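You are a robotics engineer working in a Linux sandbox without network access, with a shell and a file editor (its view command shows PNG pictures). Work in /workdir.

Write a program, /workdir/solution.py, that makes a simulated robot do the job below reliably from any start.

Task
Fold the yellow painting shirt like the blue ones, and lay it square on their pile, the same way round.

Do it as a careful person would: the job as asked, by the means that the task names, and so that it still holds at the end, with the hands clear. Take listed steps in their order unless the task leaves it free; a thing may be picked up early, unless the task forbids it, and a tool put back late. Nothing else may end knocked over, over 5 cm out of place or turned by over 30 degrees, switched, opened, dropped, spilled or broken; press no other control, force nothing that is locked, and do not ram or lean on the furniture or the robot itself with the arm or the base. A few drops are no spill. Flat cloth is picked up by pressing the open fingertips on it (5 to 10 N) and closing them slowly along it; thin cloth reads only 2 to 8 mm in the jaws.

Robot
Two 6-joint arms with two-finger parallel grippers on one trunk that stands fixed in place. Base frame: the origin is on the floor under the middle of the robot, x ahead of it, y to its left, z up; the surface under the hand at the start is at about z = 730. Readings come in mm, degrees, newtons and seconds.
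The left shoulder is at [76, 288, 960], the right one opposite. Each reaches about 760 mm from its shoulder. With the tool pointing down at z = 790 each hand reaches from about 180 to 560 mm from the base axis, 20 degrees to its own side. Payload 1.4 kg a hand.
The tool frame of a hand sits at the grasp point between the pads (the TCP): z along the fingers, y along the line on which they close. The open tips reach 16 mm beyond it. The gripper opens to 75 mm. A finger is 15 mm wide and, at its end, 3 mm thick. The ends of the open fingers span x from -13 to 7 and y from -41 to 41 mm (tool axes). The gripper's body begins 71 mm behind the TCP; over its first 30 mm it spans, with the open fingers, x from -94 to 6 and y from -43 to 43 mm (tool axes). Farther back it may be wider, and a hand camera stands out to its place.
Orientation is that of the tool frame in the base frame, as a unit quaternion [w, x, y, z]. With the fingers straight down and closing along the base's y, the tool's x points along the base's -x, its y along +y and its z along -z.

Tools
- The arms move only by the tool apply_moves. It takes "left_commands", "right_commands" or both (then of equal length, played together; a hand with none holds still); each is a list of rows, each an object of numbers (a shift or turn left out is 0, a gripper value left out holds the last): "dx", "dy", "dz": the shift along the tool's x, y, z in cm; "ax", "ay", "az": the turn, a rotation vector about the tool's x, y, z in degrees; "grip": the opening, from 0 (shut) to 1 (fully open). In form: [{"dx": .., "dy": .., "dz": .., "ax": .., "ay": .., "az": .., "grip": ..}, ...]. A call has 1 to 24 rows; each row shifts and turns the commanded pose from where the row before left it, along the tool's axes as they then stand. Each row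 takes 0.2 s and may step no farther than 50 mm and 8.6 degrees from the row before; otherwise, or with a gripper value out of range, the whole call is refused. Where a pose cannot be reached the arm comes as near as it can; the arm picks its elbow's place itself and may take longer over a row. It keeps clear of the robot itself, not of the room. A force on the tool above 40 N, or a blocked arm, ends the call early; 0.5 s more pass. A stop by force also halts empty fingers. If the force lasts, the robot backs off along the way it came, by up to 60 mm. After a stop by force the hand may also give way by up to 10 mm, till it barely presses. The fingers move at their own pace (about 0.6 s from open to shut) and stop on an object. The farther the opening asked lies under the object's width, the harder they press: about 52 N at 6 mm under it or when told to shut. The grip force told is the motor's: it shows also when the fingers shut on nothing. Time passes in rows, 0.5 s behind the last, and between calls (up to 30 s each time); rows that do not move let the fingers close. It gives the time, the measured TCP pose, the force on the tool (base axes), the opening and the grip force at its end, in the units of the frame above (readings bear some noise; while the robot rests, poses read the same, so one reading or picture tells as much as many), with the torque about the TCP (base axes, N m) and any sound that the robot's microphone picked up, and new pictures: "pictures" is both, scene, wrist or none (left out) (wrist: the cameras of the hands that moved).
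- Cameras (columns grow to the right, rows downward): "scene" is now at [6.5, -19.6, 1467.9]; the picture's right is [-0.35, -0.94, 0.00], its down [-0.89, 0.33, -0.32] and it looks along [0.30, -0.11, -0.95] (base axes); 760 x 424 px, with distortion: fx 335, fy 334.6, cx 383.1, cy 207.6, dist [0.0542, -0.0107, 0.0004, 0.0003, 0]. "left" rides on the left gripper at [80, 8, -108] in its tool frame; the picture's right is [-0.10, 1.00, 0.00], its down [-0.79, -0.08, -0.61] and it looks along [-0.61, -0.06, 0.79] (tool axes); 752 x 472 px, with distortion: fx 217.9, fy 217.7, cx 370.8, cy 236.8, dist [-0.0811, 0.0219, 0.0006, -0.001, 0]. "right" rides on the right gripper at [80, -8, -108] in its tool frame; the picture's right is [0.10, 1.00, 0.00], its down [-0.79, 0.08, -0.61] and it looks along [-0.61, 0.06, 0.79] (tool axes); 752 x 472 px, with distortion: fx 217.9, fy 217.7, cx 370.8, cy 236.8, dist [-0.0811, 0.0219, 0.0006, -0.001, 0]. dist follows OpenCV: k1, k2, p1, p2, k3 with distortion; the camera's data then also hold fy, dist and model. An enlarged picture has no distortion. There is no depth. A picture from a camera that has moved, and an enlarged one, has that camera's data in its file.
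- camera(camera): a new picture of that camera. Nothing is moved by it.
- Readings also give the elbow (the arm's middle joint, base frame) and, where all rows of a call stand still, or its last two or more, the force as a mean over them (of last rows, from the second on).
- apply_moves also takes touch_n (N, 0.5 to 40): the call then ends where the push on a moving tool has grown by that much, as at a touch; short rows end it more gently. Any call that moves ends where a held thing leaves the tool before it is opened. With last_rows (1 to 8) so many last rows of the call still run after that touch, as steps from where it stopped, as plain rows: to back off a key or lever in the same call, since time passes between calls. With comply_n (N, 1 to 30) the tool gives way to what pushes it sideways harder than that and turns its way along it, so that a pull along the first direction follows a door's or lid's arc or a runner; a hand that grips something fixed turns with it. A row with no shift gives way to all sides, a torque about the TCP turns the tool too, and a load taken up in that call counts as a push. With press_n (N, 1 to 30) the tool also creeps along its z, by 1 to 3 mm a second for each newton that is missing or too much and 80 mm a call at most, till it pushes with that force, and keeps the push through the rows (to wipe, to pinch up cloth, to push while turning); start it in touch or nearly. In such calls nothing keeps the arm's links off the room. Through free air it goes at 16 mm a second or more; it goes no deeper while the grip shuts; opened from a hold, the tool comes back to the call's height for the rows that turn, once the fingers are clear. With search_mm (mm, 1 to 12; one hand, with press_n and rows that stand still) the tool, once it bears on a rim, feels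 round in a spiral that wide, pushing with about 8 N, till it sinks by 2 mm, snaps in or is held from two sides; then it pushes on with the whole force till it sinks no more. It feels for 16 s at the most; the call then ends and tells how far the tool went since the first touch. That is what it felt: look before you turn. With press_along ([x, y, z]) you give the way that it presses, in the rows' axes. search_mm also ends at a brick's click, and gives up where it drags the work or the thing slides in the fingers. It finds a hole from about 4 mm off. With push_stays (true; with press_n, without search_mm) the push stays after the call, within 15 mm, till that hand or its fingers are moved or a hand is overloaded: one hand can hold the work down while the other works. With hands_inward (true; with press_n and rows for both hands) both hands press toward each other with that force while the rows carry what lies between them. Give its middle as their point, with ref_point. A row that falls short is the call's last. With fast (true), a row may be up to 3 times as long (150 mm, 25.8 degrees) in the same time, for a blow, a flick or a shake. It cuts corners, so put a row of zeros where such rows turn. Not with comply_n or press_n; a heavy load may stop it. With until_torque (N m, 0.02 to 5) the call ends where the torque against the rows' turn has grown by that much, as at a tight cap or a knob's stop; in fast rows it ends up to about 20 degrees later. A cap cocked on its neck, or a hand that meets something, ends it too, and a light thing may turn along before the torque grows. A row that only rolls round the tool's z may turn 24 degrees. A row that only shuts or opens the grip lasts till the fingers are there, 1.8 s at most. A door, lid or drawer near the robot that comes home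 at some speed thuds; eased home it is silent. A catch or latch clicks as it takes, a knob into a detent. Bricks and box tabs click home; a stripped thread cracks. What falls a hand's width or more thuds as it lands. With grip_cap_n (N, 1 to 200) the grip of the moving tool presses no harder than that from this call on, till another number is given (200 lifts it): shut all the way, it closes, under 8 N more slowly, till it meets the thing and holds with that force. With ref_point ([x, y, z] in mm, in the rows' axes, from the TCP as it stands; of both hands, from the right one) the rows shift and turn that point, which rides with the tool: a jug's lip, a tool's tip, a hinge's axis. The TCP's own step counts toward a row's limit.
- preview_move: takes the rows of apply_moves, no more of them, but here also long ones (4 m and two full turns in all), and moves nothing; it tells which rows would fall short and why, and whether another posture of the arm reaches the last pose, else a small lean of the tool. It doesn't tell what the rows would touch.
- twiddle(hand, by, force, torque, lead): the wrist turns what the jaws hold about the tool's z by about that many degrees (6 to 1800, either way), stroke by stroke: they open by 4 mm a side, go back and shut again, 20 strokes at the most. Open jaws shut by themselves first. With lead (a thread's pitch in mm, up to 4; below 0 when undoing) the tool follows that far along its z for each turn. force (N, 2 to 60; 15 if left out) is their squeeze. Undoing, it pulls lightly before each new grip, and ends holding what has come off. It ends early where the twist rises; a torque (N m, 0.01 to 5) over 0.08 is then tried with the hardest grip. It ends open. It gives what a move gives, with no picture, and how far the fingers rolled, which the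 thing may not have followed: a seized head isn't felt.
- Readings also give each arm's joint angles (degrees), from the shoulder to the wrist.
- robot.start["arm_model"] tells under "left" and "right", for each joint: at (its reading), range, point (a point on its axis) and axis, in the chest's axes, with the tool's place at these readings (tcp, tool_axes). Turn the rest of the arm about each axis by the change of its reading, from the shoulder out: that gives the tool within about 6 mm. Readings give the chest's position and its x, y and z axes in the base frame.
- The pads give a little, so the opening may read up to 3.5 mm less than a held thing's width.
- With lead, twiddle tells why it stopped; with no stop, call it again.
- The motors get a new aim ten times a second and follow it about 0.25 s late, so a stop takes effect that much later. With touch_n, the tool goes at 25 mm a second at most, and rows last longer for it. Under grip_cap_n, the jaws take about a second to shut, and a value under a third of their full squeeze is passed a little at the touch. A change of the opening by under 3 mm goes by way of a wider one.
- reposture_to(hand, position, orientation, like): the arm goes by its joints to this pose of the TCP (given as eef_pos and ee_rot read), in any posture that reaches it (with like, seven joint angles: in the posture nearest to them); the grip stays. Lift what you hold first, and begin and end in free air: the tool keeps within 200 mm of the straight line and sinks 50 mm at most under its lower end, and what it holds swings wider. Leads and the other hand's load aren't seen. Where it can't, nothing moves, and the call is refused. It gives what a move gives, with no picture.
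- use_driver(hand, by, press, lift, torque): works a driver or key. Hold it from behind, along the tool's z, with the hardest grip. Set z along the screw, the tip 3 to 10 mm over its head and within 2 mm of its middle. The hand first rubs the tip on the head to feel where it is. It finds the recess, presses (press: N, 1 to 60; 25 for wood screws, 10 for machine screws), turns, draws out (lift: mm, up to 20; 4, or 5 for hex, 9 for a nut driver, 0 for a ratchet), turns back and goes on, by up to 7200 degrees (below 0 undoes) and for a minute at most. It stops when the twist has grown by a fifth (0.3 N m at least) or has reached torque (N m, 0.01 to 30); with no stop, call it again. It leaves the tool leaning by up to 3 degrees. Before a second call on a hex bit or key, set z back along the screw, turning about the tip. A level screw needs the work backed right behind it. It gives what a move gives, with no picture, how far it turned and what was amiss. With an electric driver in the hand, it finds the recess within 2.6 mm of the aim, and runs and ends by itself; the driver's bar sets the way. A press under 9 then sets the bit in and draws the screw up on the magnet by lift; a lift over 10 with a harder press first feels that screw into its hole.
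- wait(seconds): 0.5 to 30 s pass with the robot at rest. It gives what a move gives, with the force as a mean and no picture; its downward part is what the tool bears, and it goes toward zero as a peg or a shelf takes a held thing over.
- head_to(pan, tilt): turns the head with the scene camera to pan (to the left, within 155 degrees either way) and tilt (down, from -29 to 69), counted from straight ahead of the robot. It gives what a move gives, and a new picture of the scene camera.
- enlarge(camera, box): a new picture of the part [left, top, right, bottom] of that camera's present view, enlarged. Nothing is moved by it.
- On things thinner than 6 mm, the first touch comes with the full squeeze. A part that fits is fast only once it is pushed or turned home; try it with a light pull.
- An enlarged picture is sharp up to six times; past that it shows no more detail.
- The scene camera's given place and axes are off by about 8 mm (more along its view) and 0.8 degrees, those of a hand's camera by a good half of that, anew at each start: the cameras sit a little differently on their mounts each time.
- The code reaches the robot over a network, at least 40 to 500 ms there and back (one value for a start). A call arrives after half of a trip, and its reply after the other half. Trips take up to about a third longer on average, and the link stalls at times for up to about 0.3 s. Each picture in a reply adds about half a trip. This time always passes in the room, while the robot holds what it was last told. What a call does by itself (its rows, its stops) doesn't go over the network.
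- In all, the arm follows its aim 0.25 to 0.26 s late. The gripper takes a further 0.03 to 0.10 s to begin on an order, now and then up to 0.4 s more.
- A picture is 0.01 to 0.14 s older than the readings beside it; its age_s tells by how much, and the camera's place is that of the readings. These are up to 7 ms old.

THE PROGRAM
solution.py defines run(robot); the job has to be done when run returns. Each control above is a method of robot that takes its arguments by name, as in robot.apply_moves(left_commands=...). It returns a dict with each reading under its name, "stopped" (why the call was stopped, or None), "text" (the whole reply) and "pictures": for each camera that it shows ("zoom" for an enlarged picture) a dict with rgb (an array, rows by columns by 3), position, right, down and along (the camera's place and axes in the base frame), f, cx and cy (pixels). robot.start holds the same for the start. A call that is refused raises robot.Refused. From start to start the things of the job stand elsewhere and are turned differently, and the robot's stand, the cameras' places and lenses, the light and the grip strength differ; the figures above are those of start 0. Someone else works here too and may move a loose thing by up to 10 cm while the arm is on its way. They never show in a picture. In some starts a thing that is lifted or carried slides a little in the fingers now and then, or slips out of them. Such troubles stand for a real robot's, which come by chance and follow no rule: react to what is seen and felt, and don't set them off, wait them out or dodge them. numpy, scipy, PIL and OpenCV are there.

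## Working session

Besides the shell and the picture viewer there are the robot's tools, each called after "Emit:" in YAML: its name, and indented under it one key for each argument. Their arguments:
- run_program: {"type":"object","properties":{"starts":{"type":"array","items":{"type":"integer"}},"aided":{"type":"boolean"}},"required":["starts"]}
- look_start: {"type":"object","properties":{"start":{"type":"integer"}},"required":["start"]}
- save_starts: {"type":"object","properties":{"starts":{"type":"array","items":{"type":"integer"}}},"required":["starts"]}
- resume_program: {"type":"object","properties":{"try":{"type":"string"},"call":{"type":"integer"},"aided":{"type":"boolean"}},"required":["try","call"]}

Start 0 reads:
t: 0.0
left_eef_pos: [325.3, 72.3, 942.7]
left_ee_rot: [-0.001, 0.002, 1.0, -0.003]
left_contact_force: [-0.3, -0.4, 0.7]
left_wrist_torque: [-0.01, 0.02, 0.02]
left_width: 74.9
left_finger_force: 0.0
left_joint angles: [36.2, 25.0, 0.0, 82.5, 72.3, 89.6, 36.0]
left_elbow: [166.2, 222.0, 1199.0]
right_eef_pos: [298.2, -149.5, 1002.1]
right_ee_rot: [-0.003, 0.001, 1.0, 0.002]
right_contact_force: [0.1, -0.9, 0.0]
right_wrist_torque: [0.04, -0.02, 0.0]
right_width: 74.9
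right_finger_force: 0.0
right_joint angles: [27.9, 10.8, 0.0, 87.7, 81.6, 89.7, 27.9]
right_elbow: [121.0, -267.9, 1219.0]
chest position: [-0.0, -0.1, 960.0]
chest axes: [[1.0, -0.0004, 0.0], [0.0004, 1.0, 0.0], [0.0, 0.0, 1.0]]
head pan, tilt: [-20.4, 71.3]
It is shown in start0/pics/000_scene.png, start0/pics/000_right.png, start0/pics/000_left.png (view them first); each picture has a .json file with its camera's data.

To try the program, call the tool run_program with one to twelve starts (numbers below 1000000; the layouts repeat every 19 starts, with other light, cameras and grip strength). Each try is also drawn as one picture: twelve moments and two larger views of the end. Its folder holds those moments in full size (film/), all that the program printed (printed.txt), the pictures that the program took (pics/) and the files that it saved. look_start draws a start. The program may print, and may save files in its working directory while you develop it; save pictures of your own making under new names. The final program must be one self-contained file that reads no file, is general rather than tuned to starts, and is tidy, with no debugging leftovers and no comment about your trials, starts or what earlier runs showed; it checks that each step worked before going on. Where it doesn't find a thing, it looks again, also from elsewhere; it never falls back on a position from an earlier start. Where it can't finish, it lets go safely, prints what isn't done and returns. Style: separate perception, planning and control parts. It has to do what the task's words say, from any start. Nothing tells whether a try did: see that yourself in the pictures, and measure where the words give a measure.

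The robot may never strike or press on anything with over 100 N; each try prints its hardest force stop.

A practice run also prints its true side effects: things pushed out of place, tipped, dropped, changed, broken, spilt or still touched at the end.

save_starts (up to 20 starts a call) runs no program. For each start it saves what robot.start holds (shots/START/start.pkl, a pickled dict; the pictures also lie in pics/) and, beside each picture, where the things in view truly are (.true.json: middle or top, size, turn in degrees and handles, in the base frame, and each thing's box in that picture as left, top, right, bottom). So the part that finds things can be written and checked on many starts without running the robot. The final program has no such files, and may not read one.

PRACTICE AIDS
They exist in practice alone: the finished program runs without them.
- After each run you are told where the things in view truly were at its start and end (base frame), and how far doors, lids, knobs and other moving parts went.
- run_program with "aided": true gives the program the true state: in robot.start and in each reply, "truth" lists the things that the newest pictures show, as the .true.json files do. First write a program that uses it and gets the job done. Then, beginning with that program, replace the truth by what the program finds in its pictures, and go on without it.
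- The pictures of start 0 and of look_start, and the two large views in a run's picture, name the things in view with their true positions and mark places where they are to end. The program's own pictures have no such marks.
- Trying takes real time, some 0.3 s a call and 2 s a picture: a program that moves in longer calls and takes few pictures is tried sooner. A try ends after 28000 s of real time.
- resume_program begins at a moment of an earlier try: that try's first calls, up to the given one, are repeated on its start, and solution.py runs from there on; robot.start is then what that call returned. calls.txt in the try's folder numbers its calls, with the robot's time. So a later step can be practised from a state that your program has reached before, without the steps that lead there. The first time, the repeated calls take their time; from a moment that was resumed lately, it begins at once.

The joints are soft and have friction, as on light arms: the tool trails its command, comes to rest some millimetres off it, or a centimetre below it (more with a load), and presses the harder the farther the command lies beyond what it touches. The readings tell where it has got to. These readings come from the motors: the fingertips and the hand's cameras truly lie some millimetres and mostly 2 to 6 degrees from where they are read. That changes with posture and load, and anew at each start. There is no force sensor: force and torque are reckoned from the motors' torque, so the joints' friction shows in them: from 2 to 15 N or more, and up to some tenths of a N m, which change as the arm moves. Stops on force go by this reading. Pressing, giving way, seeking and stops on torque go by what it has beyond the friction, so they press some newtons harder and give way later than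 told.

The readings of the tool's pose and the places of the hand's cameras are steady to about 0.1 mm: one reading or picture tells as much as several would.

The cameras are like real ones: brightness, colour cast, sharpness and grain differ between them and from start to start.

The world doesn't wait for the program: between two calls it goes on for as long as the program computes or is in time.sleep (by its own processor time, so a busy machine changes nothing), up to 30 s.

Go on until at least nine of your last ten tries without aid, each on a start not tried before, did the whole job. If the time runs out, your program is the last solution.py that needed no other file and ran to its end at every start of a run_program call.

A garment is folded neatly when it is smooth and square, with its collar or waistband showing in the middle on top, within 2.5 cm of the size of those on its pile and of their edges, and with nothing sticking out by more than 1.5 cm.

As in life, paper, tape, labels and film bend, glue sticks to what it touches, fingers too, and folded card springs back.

```bash
cd /workdir; ls -laR . | head -50; cat start0/pics/*.json; nproc; free -g; python3 -c "import cv2, scipy, numpy; print(cv2.__version__, scipy.__version__, numpy.__version__)"; pip list 2>/dev/null
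```

```text
.:
total 16
drwxr-xr-x  4 agent agent 4096 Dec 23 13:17 .
drwxr-xr-x 22 root  root  4096 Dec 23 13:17 ..
drwxr-xr-x  2 agent agent 4096 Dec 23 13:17 pics
drwxr-xr-x  3 agent agent 4096 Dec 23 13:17 start0

./pics:
total 8
drwxr-xr-x 2 agent agent 4096 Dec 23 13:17 .
drwxr-xr-x 4 agent agent 4096 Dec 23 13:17 ..

./start0:
total 12
drwxr-xr-x 3 agent agent 4096 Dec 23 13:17 .
drwxr-xr-x 4 agent agent 4096 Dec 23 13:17 ..
drwxr-xr-x 2 agent agent 4096 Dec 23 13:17 pics

./start0/pics:
total 1240
drwxr-xr-x 2 agent agent   4096 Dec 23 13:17 .
drwxr-xr-x 3 agent agent   4096 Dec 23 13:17 ..
-rw-r--r-- 1 agent agent    273 Jan  1  1970 000_left.json
-rw-r--r-- 1 agent agent 457177 Jan  1  1970 000_left.png
-rw-r--r-- 1 agent agent    273 Jan  1  1970 000_right.json
-rw-r--r-- 1 agent agent 370362 Jan  1  1970 000_right.png
-rw-r--r-- 1 agent agent    272 Jan  1  1970 000_scene.json
-rw-r--r-- 1 agent agent 414482 Jan  1  1970 000_scene.png
{"position": [245.2, 81.7, 1051.5], "right": [0.0993, 0.995, -0.0073], "down": [0.7877, -0.0741, 0.6116], "along": [0.6081, -0.0666, -0.7911], "f": 217.9, "cx": 370.8, "cy": 236.8, "fy": 217.7, "dist": [-0.0811, 0.0219, 0.0006, -0.001, 0], "model": "radial", "age_s": 0.13}{"position": [218.8, -158.2, 1109.9], "right": [-0.0978, 0.9952, 0.0044], "down": [0.7896, 0.075, 0.6089], "along": [0.6057, 0.063, -0.7932], "f": 217.9, "cx": 370.8, "cy": 236.8, "fy": 217.7, "dist": [-0.0811, 0.0219, 0.0006, -0.001, 0], "model": "radial", "age_s": 0.131}{"position": [6.5, -19.6, 1467.9], "right": [-0.3497, -0.9369, 0.0], "down": [-0.8872, 0.3312, -0.3214], "along": [0.3011, -0.1124, -0.947], "f": 335.0, "cx": 383.1, "cy": 207.6, "fy": 334.6, "dist": [0.0542, -0.0107, 0.0004, 0.0003, 0], "model": "radial", "age_s": 0.124}2
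               total        used        free      shared  buff/cache   available
Mem:               3           0           3           0           0           3
Swap:              0           0           0
4.12.0 1.16.1 2.3.5
```

View /workdir/start0/pics/000_scene.png

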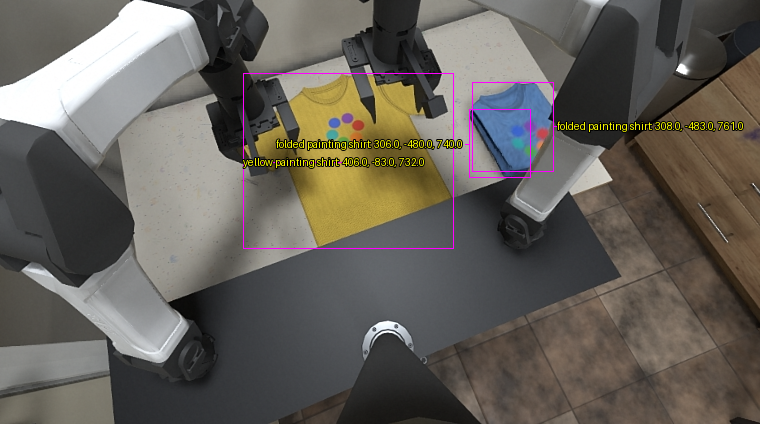

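View /workdir/start0/pics/000_left.png

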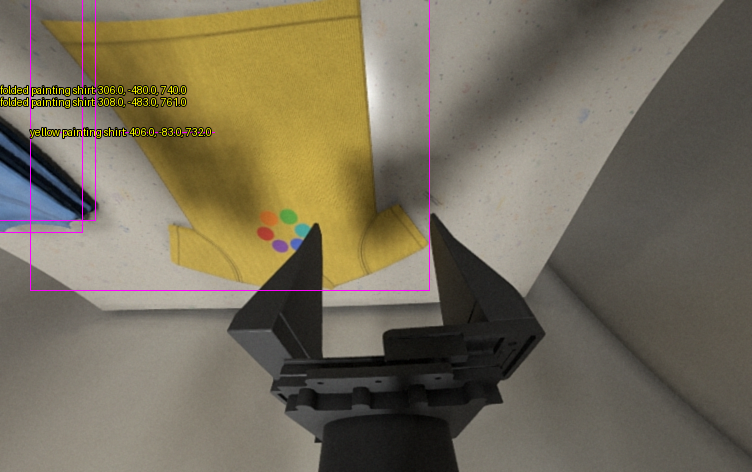

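View /workdir/start0/pics/000_right.png

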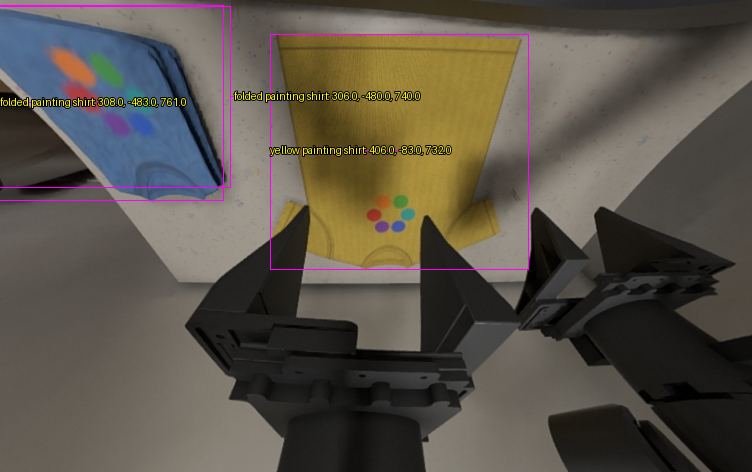

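Emit:
save_starts:
  starts: [0,1,2,3,4,5,6,7,8,9,10,11,12,13,14,15,16,17,18]

```text
shots/0: start.pkl, pics/000_scene.true.json, pics/000_right.true.json, pics/000_left.true.json
shots/1: start.pkl, pics/000_scene.true.json, pics/000_right.true.json, pics/000_left.true.json
shots/2: start.pkl, pics/000_scene.true.json, pics/000_right.true.json, pics/000_left.true.json
shots/3: start.pkl, pics/000_scene.true.json, pics/000_right.true.json, pics/000_left.true.json
shots/4: start.pkl, pics/000_scene.true.json, pics/000_right.true.json, pics/000_left.true.json
shots/5: start.pkl, pics/000_scene.true.json, pics/000_right.true.json, pics/000_left.true.json
shots/6: start.pkl, pics/000_scene.true.json, pics/000_right.true.json, pics/000_left.true.json
shots/7: start.pkl, pics/000_scene.true.json, pics/000_right.true.json, pics/000_left.true.json
shots/8: start.pkl, pics/000_scene.true.json, pics/000_right.true.json, pics/000_left.true.json
shots/9: start.pkl, pics/000_scene.true.json, pics/000_right.true.json, pics/000_left.true.json
shots/10: start.pkl, pics/000_scene.true.json, pics/000_right.true.json, pics/000_left.true.json
shots/11: start.pkl, pics/000_scene.true.json, pics/000_right.true.json, pics/000_left.true.json
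shots/12: start.pkl, pics/000_scene.true.json, pics/000_right.true.json, pics/000_left.true.json
shots/13: start.pkl, pics/000_scene.true.json, pics/000_right.true.json, pics/000_left.true.json
shots/14: start.pkl, pics/000_scene.true.json, pics/000_right.true.json, pics/000_left.true.json
shots/15: start.pkl, pics/000_scene.true.json, pics/000_right.true.json, pics/000_left.true.json
shots/16: start.pkl, pics/000_scene.true.json, pics/000_right.true.json, pics/000_left.true.json
shots/17: start.pkl, pics/000_scene.true.json, pics/000_right.true.json, pics/000_left.true.json
shots/18: start.pkl, pics/000_scene.true.json, pics/000_right.true.json, pics/000_left.true.json
```

Emit:
look_start:
  start: 1

```text
t: 0.0
left_eef_pos: [296.8, 156.1, 1021.4]
left_ee_rot: [0.003, 0.001, 1.0, 0.0]
left_contact_force: [0.0, 0.0, 0.0]
left_wrist_torque: [-0.02, 0.02, -0.01]
left_width: 74.9
left_finger_force: 0.2
left_joint angles: [27.2, 9.8, 0.0, 84.4, 85.4, 90.1, 27.1]
left_elbow: [117.9, 270.1, 1220.0]
right_eef_pos: [269.9, -43.0, 941.9]
right_ee_rot: [0.002, -0.002, 1.0, 0.001]
right_contact_force: [0.5, 0.8, 0.4]
right_wrist_torque: [-0.01, -0.02, -0.02]
right_width: 74.9
right_finger_force: 0.0
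right_joint angles: [45.4, 19.8, 0.0, 89.9, 70.1, 90.0, 45.2]
right_elbow: [136.9, -222.0, 1208.1]
chest position: [0.1, -0.0, 960.2]
chest axes: [[1.0, 0.0, 0.0], [0.0, 1.0, 0.0], [0.0, 0.0, 1.0]]
head pan, tilt: [1.9, 60.7]
pictures: runs/002_start1/pics/000_scene.png, runs/002_start1/pics/000_right.png, runs/002_start1/pics/000_left.png
```

```bash
cd /workdir; cat shots/0/pics/000_scene.true.json; echo; python3 -c "
import pickle,json
s=pickle.load(open('shots/0/start.pkl','rb'))
for k,v in s.items():
    if k=='pictures':
        for c,p in v.items(): print(c,{a:(b if a!='rgb' else b.shape) for a,b in p.items()})
    else: print(repr(k),v)
for i in range(19):
    s=pickle.load(open(f'shots/{i}/start.pkl','rb'))
    print(i,s['chest position'] if 'chest position' in s else '')
    for t in json.load(open(f'shots/{i}/pics/000_scene.true.json')): print('   ',t)
"
python3 -c "
import cv2,numpy as np
ims=[cv2.imread(f'/workdir/shots/{i}/pics/000_scene.png') for i in range(19)]
ims.append(ims[0]*0)
for k in range(0,20,10):
  g=np.vstack([np.hstack(ims[k+j:k+j+2]) for j in range(0,10,2)])
  cv2.imwrite(f'/workdir/pics/all{k}.png',g)
"
```

```text
{"time_s": 0.0, "things": [{"name": "yellow painting shirt", "centre": [406.0, -83.0, 732.0], "corners": [[182.0, -260.0, 732.0], [532.0, -330.0, 733.0], [509.0, 174.0, 733.0], [167.0, 73.0, 732.0]], "top_z": 739.0, "own_corners": [[167.0, 73.0, 732.0], [182.0, -260.0, 732.0], [532.0, -330.0, 733.0], [509.0, 174.0, 733.0]], "lies_open": 1.0, "neck": [609.0, -74.0, 732.0], "box": [243, 73, 453, 248]}, {"name": "folded painting shirt", "centre": [308.0, -483.0, 761.0], "size": [189.0, 229.0, 21.0], "yaw": -89.0, "tilt": 0, "foot_top_z": [751.0, 772.0], "box": [472, 82, 553, 171]}, {"name": "folded painting shirt", "centre": [306.0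, -480.0, 740.0], "size": [189.0, 229.0, 21.0], "yaw": -91.0, "tilt": 0, "foot_top_z": [728.0, 752.0], "box": [469, 109, 530, 177]}]}
'stopped' None
'text' t: 0.0
left_eef_pos: [325.3, 72.3, 942.7]
left_ee_rot: [-0.001, 0.002, 1.0, -0.003]
left_contact_force: [-0.3, -0.4, 0.7]
left_wrist_torque: [-0.01, 0.02, 0.02]
left_width: 74.9
left_finger_force: 0.0
left_joint angles: [36.2, 25.0, 0.0, 82.5, 72.3, 89.6, 36.0]
left_elbow: [166.2, 222.0, 1199.0]
right_eef_pos: [298.2, -149.5, 1002.1]
right_ee_rot: [-0.003, 0.001, 1.0, 0.002]
right_contact_force: [0.1, -0.9, 0.0]
right_wrist_torque: [0.04, -0.02, 0.0]
right_width: 74.9
right_finger_force: 0.0
right_joint angles: [27.9, 10.8, 0.0, 87.7, 81.6, 89.7, 27.9]
right_elbow: [121.0, -267.9, 1219.0]
chest position: [-0.0, -0.1, 960.0]
chest axes: [[1.0, -0.0004, 0.0], [0.0004, 1.0, 0.0], [0.0, 0.0, 1.0]]
head pan, tilt: [-20.4, 71.3]
't' 0.0
'left_eef_pos' [325.3, 72.3, 942.7]
'left_ee_rot' [-0.001, 0.002, 1.0, -0.003]
'left_contact_force' [-0.3, -0.4, 0.7]
'left_wrist_torque' [-0.01, 0.02, 0.02]
'left_width' 74.9
'left_finger_force' 0.0
'left_joint angles' [36.2, 25.0, 0.0, 82.5, 72.3, 89.6, 36.0]
'left_elbow' [166.2, 222.0, 1199.0]
'right_eef_pos' [298.2, -149.5, 1002.1]
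'right_ee_rot' [-0.003, 0.001, 1.0, 0.002]
'right_contact_force' [0.1, -0.9, 0.0]
'right_wrist_torque' [0.04, -0.02, 0.0]
'right_width' 74.9
'right_finger_force' 0.0
'right_joint angles' [27.9, 10.8, 0.0, 87.7, 81.6, 89.7, 27.9]
'right_elbow' [121.0, -267.9, 1219.0]
'chest position' [-0.0, -0.1, 960.0]
'chest axes' [[1.0, -0.0004, 0.0], [0.0004, 1.0, 0.0], [0.0, 0.0, 1.0]]
'head pan, tilt' [-20.4, 71.3]
scene {'position': array([   6.5,  -19.6, 1467.9]), 'right': array([-0.3497, -0.9369,  0.    ]), 'down': array([-0.8872,  0.3312, -0.3214]), 'along': array([ 0.3011, -0.1124, -0.947 ]), 'f': 335.0, 'cx': 383.1, 'cy': 207.6, 'fy': 334.6, 'dist': array([ 0.0542, -0.0107,  0.0004,  0.0003,  0.    ]), 'model': 'radial', 'age_s': 0.124, 'rgb': (424, 760, 3)}
right {'position': array([ 218.8, -158.2, 1109.9]), 'right': array([-0.0978,  0.9952,  0.0044]), 'down': array([0.7896, 0.075 , 0.6089]), 'along': array([ 0.6057,  0.063 , -0.7932]), 'f': 217.9, 'cx': 370.8, 'cy': 236.8, 'fy': 217.7, 'dist': array([-0.0811,  0.0219,  0.0006, -0.001 ,  0.    ]), 'model': 'radial', 'age_s': 0.131, 'rgb': (472, 752, 3)}
left {'position': array([ 245.2,   81.7, 1051.5]), 'right': array([ 0.0993,  0.995 , -0.0073]), 'down': array([ 0.7877, -0.0741,  0.6116]), 'along': array([ 0.6081, -0.0666, -0.7911]), 'f': 217.9, 'cx': 370.8, 'cy': 236.8, 'fy': 217.7, 'dist': array([-0.0811,  0.0219,  0.0006, -0.001 ,  0.    ]), 'model': 'radial', 'age_s': 0.13, 'rgb': (472, 752, 3)}
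'arm_model' {'left': {'at': [36.18, 24.98, 0.0, 82.53, 72.3, 89.6, 36.02], 'range': [[-148.0, 173.0], [-88.0, 118.0], [0.0, 0.0], [2.0, 175.0], [-88.0, 88.0], [2.0, 178.0], [-118.0, 118.0]], 'point': [[60.0, 300.0, -40.9], [76.1, 288.2, 0.0], [76.1, 288.2, 0.0], [166.1, 222.3, 239.3], [369.3, 73.7, 222.8], [401.4, 50.3, 148.9], [369.4, 73.3, 113.5]], 'axis': [[0.0, 0.0, -1.0], [0.5904, 0.8071, 0.0], [0.0, 0.0, 0.0], [0.5904, 0.8071, 0.0], [0.5904, 0.8071, 0.0], [0.8071, -0.5904, 0.0033], [0.0015, 0.0076, 1.0]], 'slides': [False, False, False, False, False, False, False], 'tcp': [325.2, 72.5, -17.4], 'tool_axes': [[-1.0, 0.0028, 0.0015], [0.0028, 1.0, -0.0076], [-0.0015, -0.0076, -1.0]]}, 'right': {'at': [27.9, 10.78, 0.0, 87.73, 81.63, 89.67, 27.93], 'range': [[-148.0, 173.0], [-88.0, 118.0], [0.0, 0.0], [2.0, 175.0], [-88.0, 88.0], [2.0, 178.0], [-118.0, 118.0]], 'point': [[60.0, -300.0, -40.9], [77.7, -290.6, 0.0], [77.7, -290.6, 0.0], [121.3, -267.5, 259.3], [343.3, -150.0, 282.4], [378.1, -131.6, 208.3], [343.0, -149.9, 173.1]], 'axis': [[0.0, 0.0, 1.0], [-0.4679, 0.8838, 0.0], [0.0, 0.0, 0.0], [-0.4679, 0.8838, 0.0], [-0.4679, 0.8838, 0.0], [-0.8838, -0.4679, 0.0024], [-0.0048, 0.0039, -1.0]], 'slides': [False, False, False, False, False, False, False], 'tcp': [298.3, -149.4, 42.3], 'tool_axes': [[-1.0, 0.0005, 0.0048], [0.0006, 1.0, 0.0039], [-0.0048, 0.0039, -1.0]]}}
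0 [-0.0, -0.1, 960.0]
    time_s
    things
1 [0.1, -0.0, 960.2]
    time_s
    things
2 [-0.0, -0.1, 960.0]
    time_s
    things
3 [0.1, 0.1, 959.9]
    time_s
    things
4 [0.1, -0.0, 959.9]
    time_s
    things
5 [0.0, -0.1, 959.9]
    time_s
    things
6 [-0.0, 0.0, 960.1]
    time_s
    things
7 [-0.1, 0.3, 960.0]
    time_s
    things
8 [-0.0, -0.0, 960.0]
    time_s
    things
9 [0.1, -0.1, 960.0]
    time_s
    things
10 [0.1, 0.1, 960.0]
    time_s
    things
11 [-0.1, -0.0, 959.9]
    time_s
    things
12 [-0.1, -0.0, 960.0]
    time_s
    things
13 [0.1, -0.0, 960.0]
    time_s
    things
14 [-0.0, 0.1, 960.1]
    time_s
    things
15 [0.1, 0.1, 960.0]
    time_s
    things
16 [-0.1, 0.2, 960.0]
    time_s
    things
17 [-0.1, 0.2, 960.0]
    time_s
    things
18 [0.1, 0.1, 960.1]
    time_s
    things
```

View /workdir/pics/all0.png

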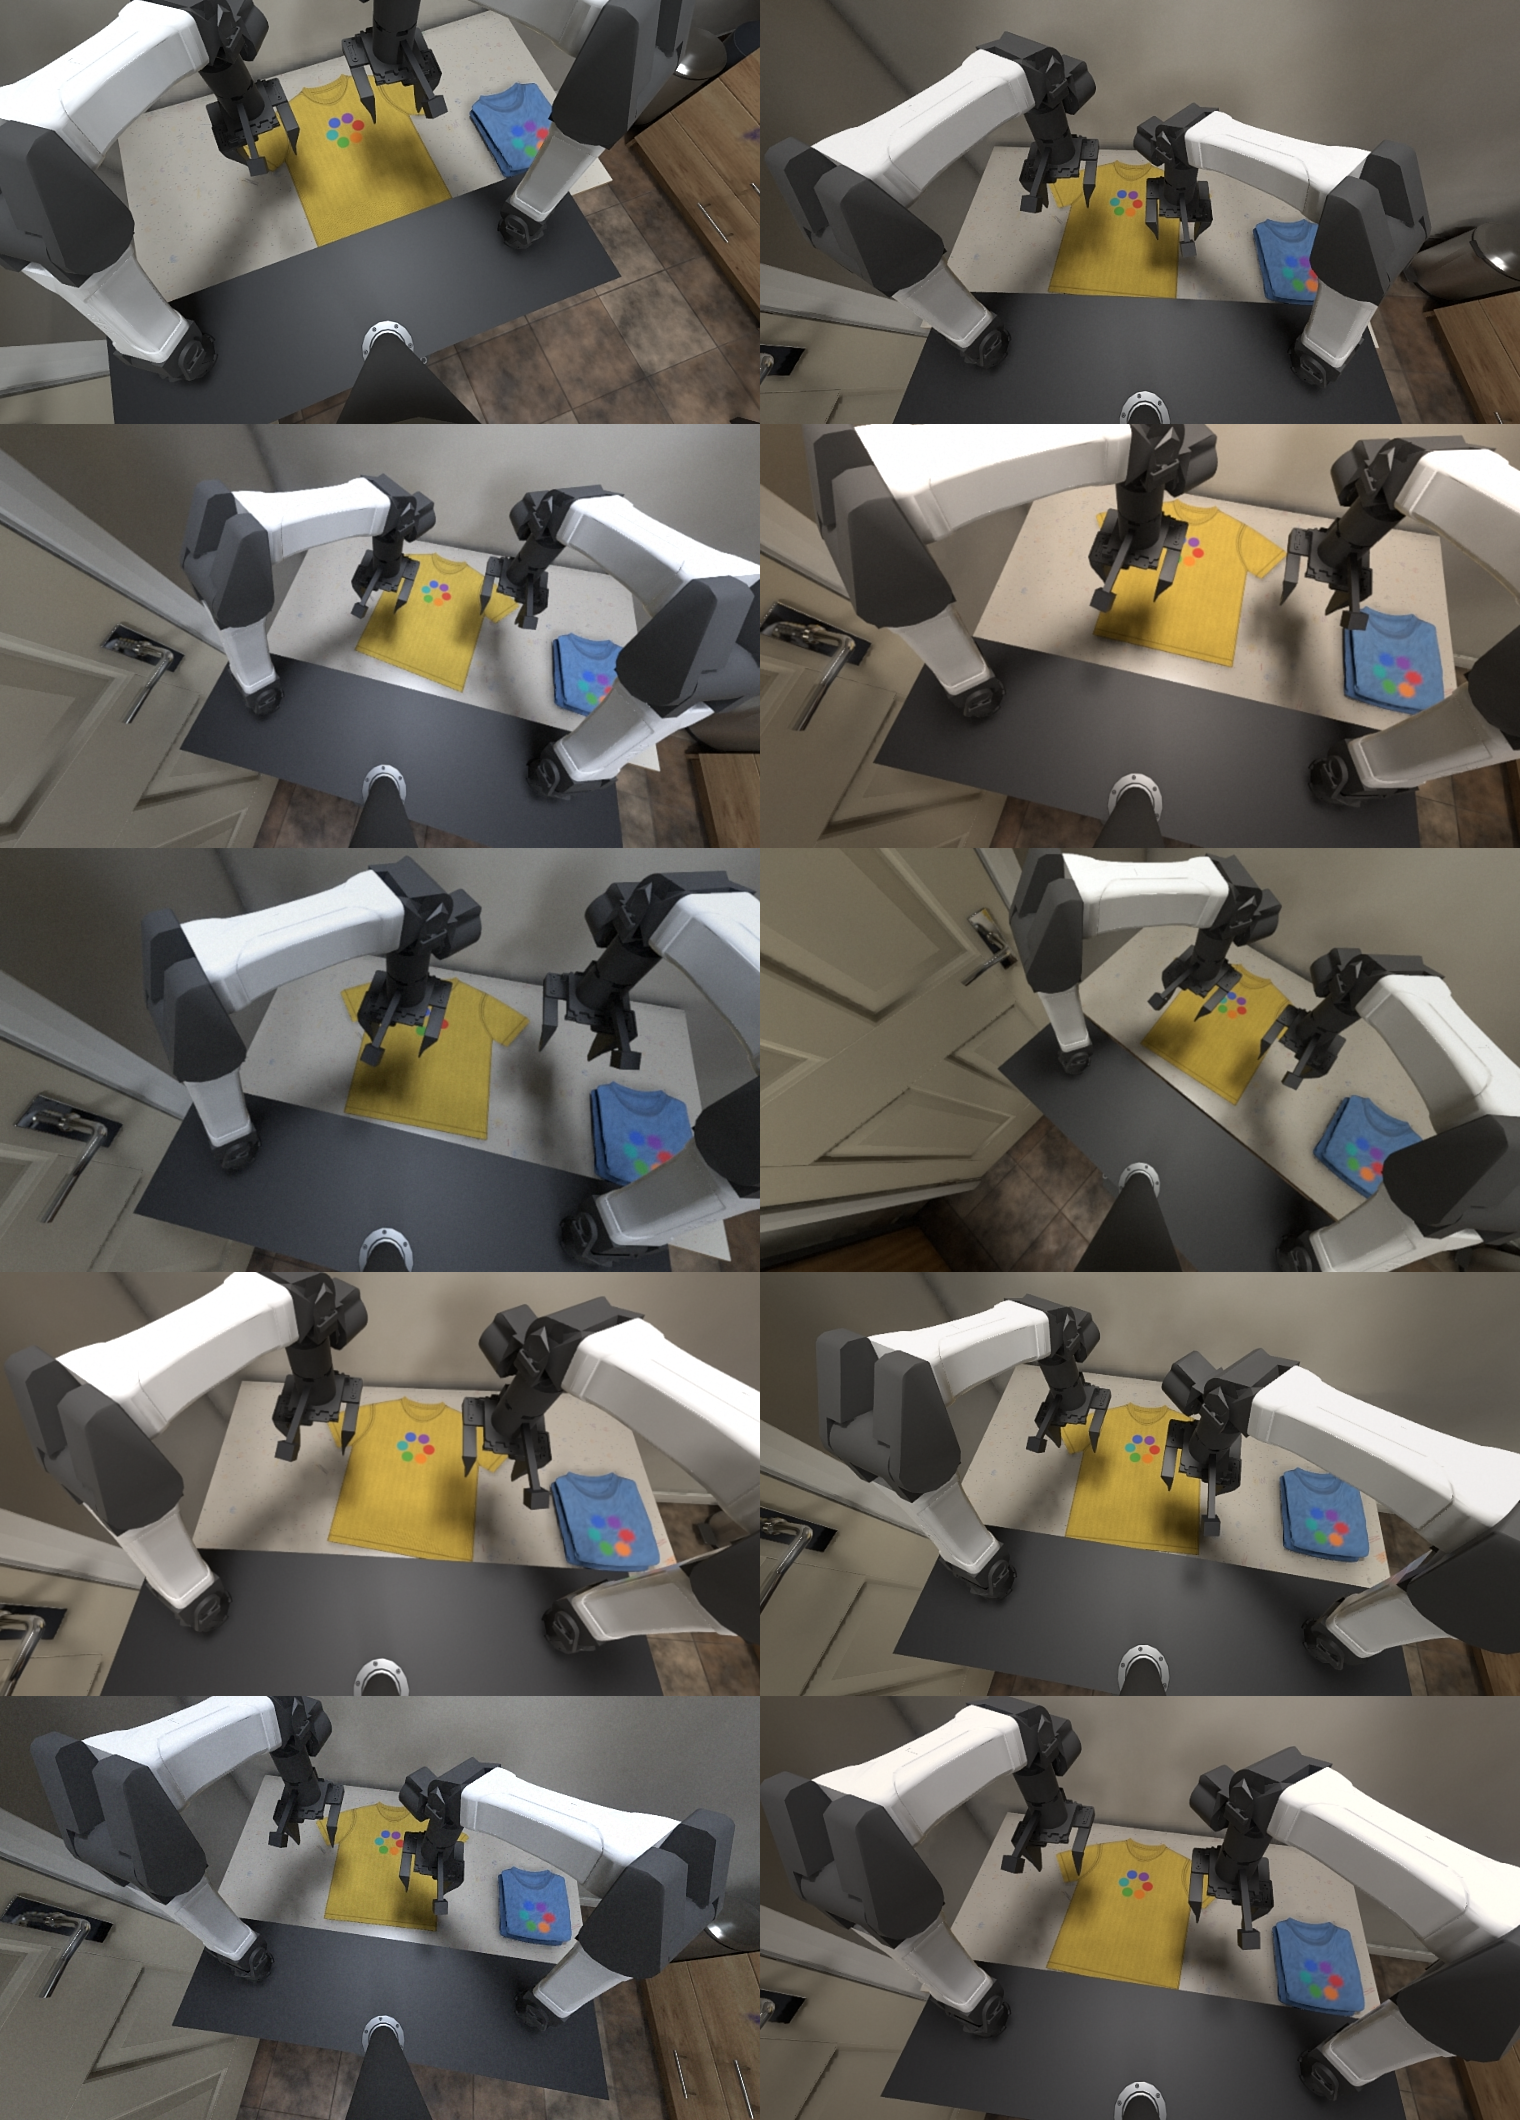

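View /workdir/pics/all10.png

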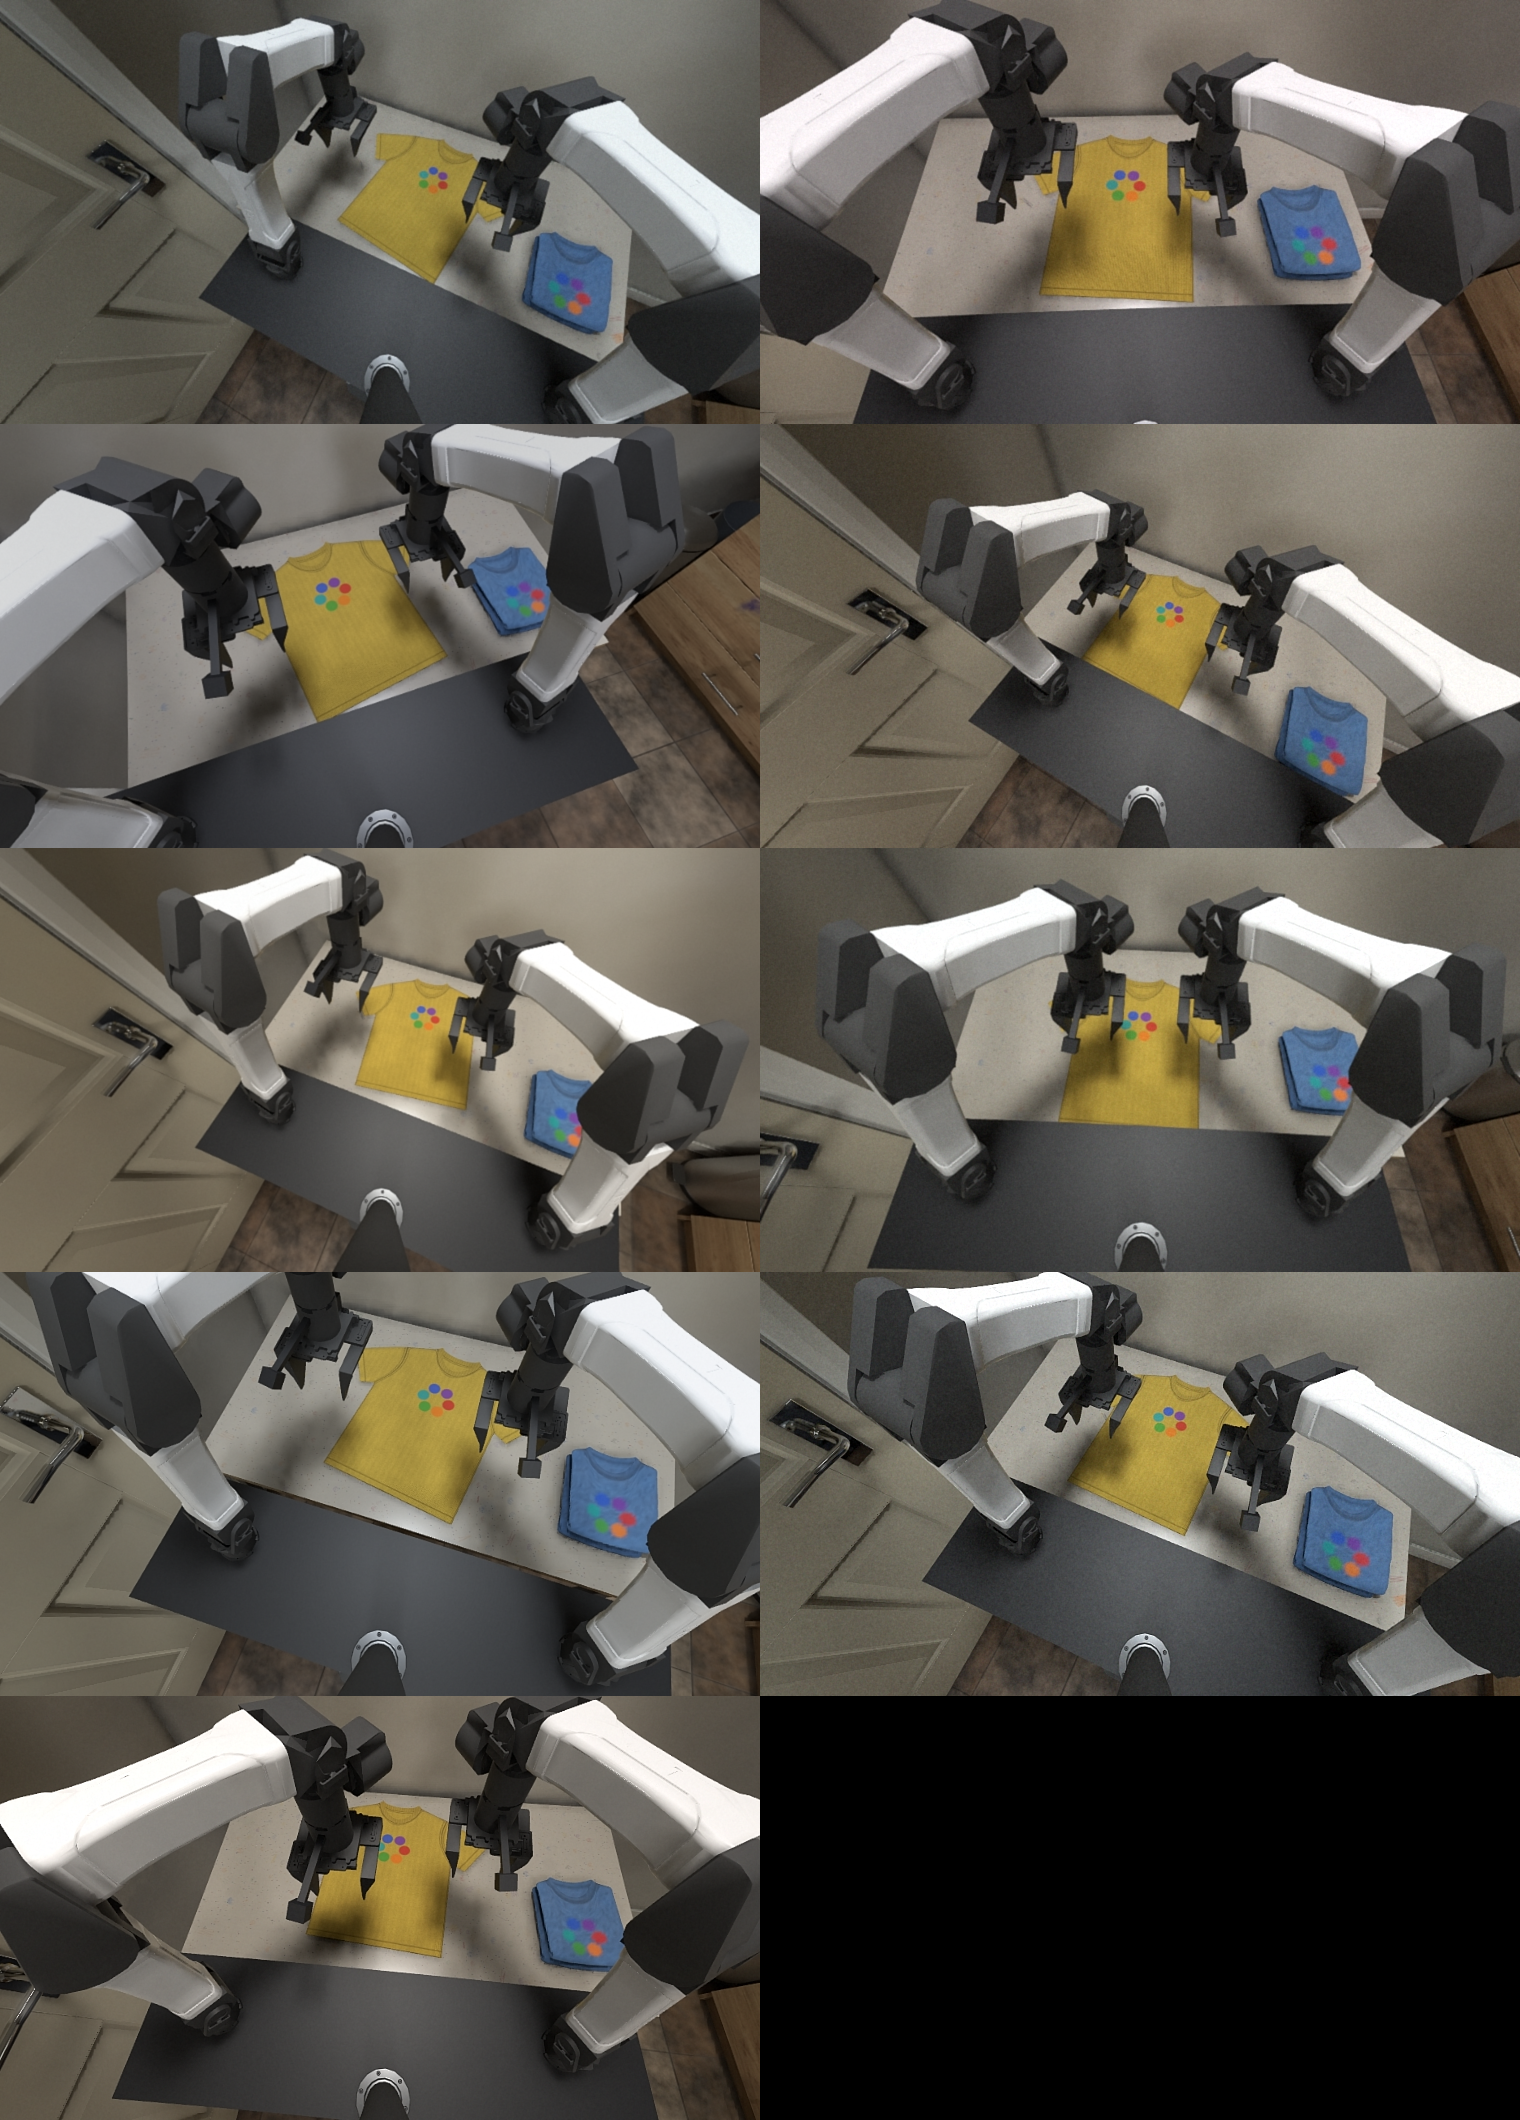

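```bash
cd /workdir; python3 -c "
import pickle,json,numpy as np
for i in range(19):
    s=pickle.load(open(f'shots/{i}/start.pkl','rb'))
    p=s['pictures']['scene']
    th=json.load(open(f'shots/{i}/pics/000_scene.true.json'))['things']
    print(i,p['position'],p['f'],s['head pan, tilt'],p['rgb'].shape,s['pictures']['left']['f'])
    for t in th:
        if 'yellow' in t['name']:
            c=np.array(t['own_corners']);n=np.array(t['neck']);h=(c[0]+c[1])/2
            print('   Y',c[:,:2].astype(int).tolist(),n,'w %.0f span %.0f len %.0f yaw %.1f'%(np.linalg.norm(c[0]-c[1]),np.linalg.norm(c[2]-c[3]),np.linalg.norm(n-h),np.degrees(np.arctan2(*(n-h)[1::-1]))))
        else: print('   ',t['name'][:6],t['centre'],t.get('size'),t.get('yaw'),t.get('foot_top_z'))
"
```

```text
0 [   6.5  -19.6 1467.9] 335.0 [-20.4, 71.3] (424, 760, 3) 217.9
   Y [[167, 73], [182, -260], [532, -330], [509, 174]] [609. -74. 732.] w 333 span 505 len 435 yaw 2.6
    folded [308.0, -483.0, 761.0] [189.0, 229.0, 21.0] -89.0 [751.0, 772.0]
    folded [306.0, -480.0, 740.0] [189.0, 229.0, 21.0] -91.0 [728.0, 752.0]
1 [  24.9    2.4 1479.6] 285.5 [1.9, 60.7] (424, 760, 3) 217.9
   Y [[196, 262], [174, -70], [514, -179], [547, 325]] [619.  67. 732.] w 333 span 505 len 435 yaw -3.8
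    folded [308.0, -383.0, 761.0] [189.0, 229.0, 21.0] -89.0 [751.0, 772.0]
    folded [306.0, -380.0, 740.0] [189.0, 229.0, 21.0] -91.0 [728.0, 752.0]
2 [  16.7   15.6 1474.1] 259.1 [14.0, 65.4] (424, 760, 3) 217.9
   Y [[263, 173], [218, -156], [549, -289], [618, 211]] [671. -51. 732.] w 332 span 505 len 435 yaw -7.9
    folded [358.0, -483.0, 761.0] [189.0, 229.0, 21.0] -89.0 [751.0, 772.0]
    folded [356.0, -480.0, 740.0] [189.0, 229.0, 21.0] -91.0 [728.0, 752.0]
3 [  11.9   13.8 1470.3] 326.6 [13.4, 68.9] (424, 760, 3) 217.9
   Y [[261, 180], [256, -153], [601, -244], [608, 260]] [693.   7. 732.] w 333 span 504 len 435 yaw -0.9
    folded [358.0, -483.0, 761.0] [189.0, 229.0, 21.0] -89.0 [751.0, 772.0]
    folded [356.0, -480.0, 740.0] [189.0, 229.0, 21.0] -91.0 [728.0, 752.0]
4 [  18.    16.2 1475.3] 330.0 [14.2, 64.3] (424, 760, 3) 217.9
   Y [[201, 162], [217, -170], [567, -239], [542, 265]] [643.  17. 732.] w 332 span 505 len 435 yaw 2.8
    folded [308.0, -483.0, 761.0] [189.0, 229.0, 21.0] -89.0 [751.0, 772.0]
    folded [306.0, -480.0, 740.0] [189.0, 229.0, 21.0] -91.0 [728.0, 752.0]
5 [-1.0000e-01  3.8500e+01  1.4706e+03] 261.5 [40.0, 68.6] (424, 760, 3) 217.9
   Y [[242, 251], [274, -80], [626, -133], [578, 369]] [690. 127. 732.] w 333 span 504 len 434 yaw 5.5
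    folded [408.0, -383.0, 761.0] [189.0, 229.0, 21.0] -89.0 [751.0, 772.0]
    folded [406.0, -380.0, 740.0] [189.0, 229.0, 21.0] -91.0 [728.0, 752.0]
6 [  19.6    3.  1475. ] 327.1 [2.7, 64.6] (424, 760, 3) 217.9
   Y [[220, 141], [177, -189], [509, -319], [574, 181]] [629. -80. 732.] w 333 span 504 len 434 yaw -7.4
    folded [308.0, -483.0, 761.0] [189.0, 229.0, 21.0] -89.0 [751.0, 772.0]
    folded [306.0, -480.0, 740.0] [189.0, 229.0, 21.0] -91.0 [728.0, 752.0]
7 [  18.9   10.2 1475. ] 303.5 [8.9, 64.6] (424, 760, 3) 217.9
   Y [[179, 237], [199, -96], [549, -161], [520, 343]] [623.  96. 732.] w 334 span 505 len 435 yaw 3.4
    folded [358.0, -383.0, 761.0] [189.0, 229.0, 21.0] -89.0 [751.0, 772.0]
    folded [356.0, -380.0, 740.0] [189.0, 229.0, 21.0] -91.0 [728.0, 752.0]
8 [  13.2    7.6 1470.4] 257.2 [7.3, 68.8] (424, 760, 3) 217.9
   Y [[225, 217], [235, -116], [583, -192], [568, 312]] [664.  63. 732.] w 333 span 504 len 434 yaw 1.6
    folded [358.0, -383.0, 761.0] [189.0, 229.0, 21.0] -89.0 [751.0, 772.0]
    folded [356.0, -380.0, 740.0] [189.0, 229.0, 21.0] -91.0 [728.0, 752.0]
9 [  22.7   10.5 1478.3] 299.0 [8.7, 61.8] (424, 760, 3) 217.9
   Y [[198, 274], [177, -58], [517, -166], [548, 338]] [621.  81. 732.] w 333 span 505 len 434 yaw -3.6
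    folded [308.0, -383.0, 761.0] [189.0, 229.0, 21.0] -89.0 [751.0, 772.0]
    folded [306.0, -380.0, 740.0] [189.0, 229.0, 21.0] -91.0 [728.0, 752.0]
10 [  14.2   28.9 1475.7] 273.3 [25.7, 63.9] (424, 760, 3) 217.9
   Y [[247, 300], [191, -29], [518, -171], [602, 326]] [647.  63. 732.] w 334 span 504 len 434 yaw -9.6
    folded [358.0, -333.0, 761.0] [189.0, 229.0, 21.0] -89.0 [751.0, 772.0]
    folded [356.0, -330.0, 740.0] [189.0, 229.0, 21.0] -91.0 [728.0, 752.0]
11 [  23.4   -1.7 1478.3] 344.9 [-1.4, 61.8] (424, 760, 3) 217.9
   Y [[226, 220], [199, -112], [537, -225], [578, 278]] [645.  19. 732.] w 333 span 505 len 434 yaw -4.6
    folded [358.0, -383.0, 761.0] [189.0, 229.0, 21.0] -89.0 [751.0, 772.0]
    folded [356.0, -380.0, 740.0] [189.0, 229.0, 21.0] -91.0 [728.0, 752.0]
12 [  17.9  -21.4 1476.4] 335.5 [-18.5, 63.4] (424, 760, 3) 217.9
   Y [[187, 71], [243, -257], [599, -283], [513, 214]] [643. -20. 732.] w 333 span 504 len 434 yaw 9.7
    folded [358.0, -483.0, 761.0] [189.0, 229.0, 21.0] -89.0 [751.0, 772.0]
    folded [356.0, -480.0, 740.0] [189.0, 229.0, 21.0] -91.0 [728.0, 752.0]
13 [  15.8   31.3 1478.1] 257.1 [26.8, 62.0] (424, 760, 3) 217.9
   Y [[190, 347], [176, 15], [519, -85], [539, 419]] [617. 163. 732.] w 332 span 504 len 434 yaw -2.4
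    folded [308.0, -333.0, 761.0] [189.0, 229.0, 21.0] -89.0 [751.0, 772.0]
    folded [306.0, -330.0, 740.0] [189.0, 229.0, 21.0] -91.0 [728.0, 752.0]
14 [  15.1   23.8 1474.9] 259.4 [21.3, 64.7] (424, 760, 3) 217.9
   Y [[217, 193], [265, -136], [620, -171], [547, 328]] [671.  91. 732.] w 332 span 504 len 435 yaw 8.3
    folded [358.0, -383.0, 761.0] [189.0, 229.0, 21.0] -89.0 [751.0, 772.0]
    folded [356.0, -380.0, 740.0] [189.0, 229.0, 21.0] -91.0 [728.0, 752.0]
15 [  20.2    2.1 1475.4] 314.8 [1.8, 64.2] (424, 760, 3) 217.9
   Y [[184, 208], [171, -125], [514, -224], [534, 280]] [612.  25. 732.] w 333 span 504 len 435 yaw -2.2
    folded [358.0, -433.0, 761.0] [189.0, 229.0, 21.0] -89.0 [751.0, 772.0]
    folded [356.0, -430.0, 740.0] [189.0, 229.0, 21.0] -91.0 [728.0, 752.0]
16 [  11.9   19.3 1471.3] 346.0 [18.4, 67.9] (424, 760, 3) 217.9
   Y [[302, 255], [246, -73], [572, -216], [658, 281]] [702.  17. 732.] w 333 span 504 len 434 yaw -9.8
    folded [408.0, -383.0, 761.0] [189.0, 229.0, 21.0] -89.0 [751.0, 772.0]
    folded [406.0, -380.0, 740.0] [189.0, 229.0, 21.0] -91.0 [728.0, 752.0]
    door l [89.0, 601.0, 1021.0] None None None
17 [  12.5   23.8 1472.9] 306.7 [22.2, 66.4] (424, 760, 3) 217.9
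   Y [[240, 336], [219, 4], [559, -103], [590, 400]] [663. 143. 732.] w 333 span 504 len 434 yaw -3.6
    folded [358.0, -333.0, 761.0] [189.0, 229.0, 21.0] -89.0 [751.0, 772.0]
    folded [356.0, -330.0, 740.0] [189.0, 229.0, 21.0] -91.0 [728.0, 752.0]
18 [  17.2    6.2 1473.2] 319.1 [5.7, 66.1] (424, 760, 3) 217.9
   Y [[263, 219], [235, -113], [573, -228], [616, 275]] [682.  16. 732.] w 333 span 505 len 435 yaw -4.9
    folded [358.0, -433.0, 761.0] [189.0, 229.0, 21.0] -89.0 [751.0, 772.0]
    folded [356.0, -430.0, 740.0] [189.0, 229.0, 21.0] -91.0 [728.0, 752.0]
```

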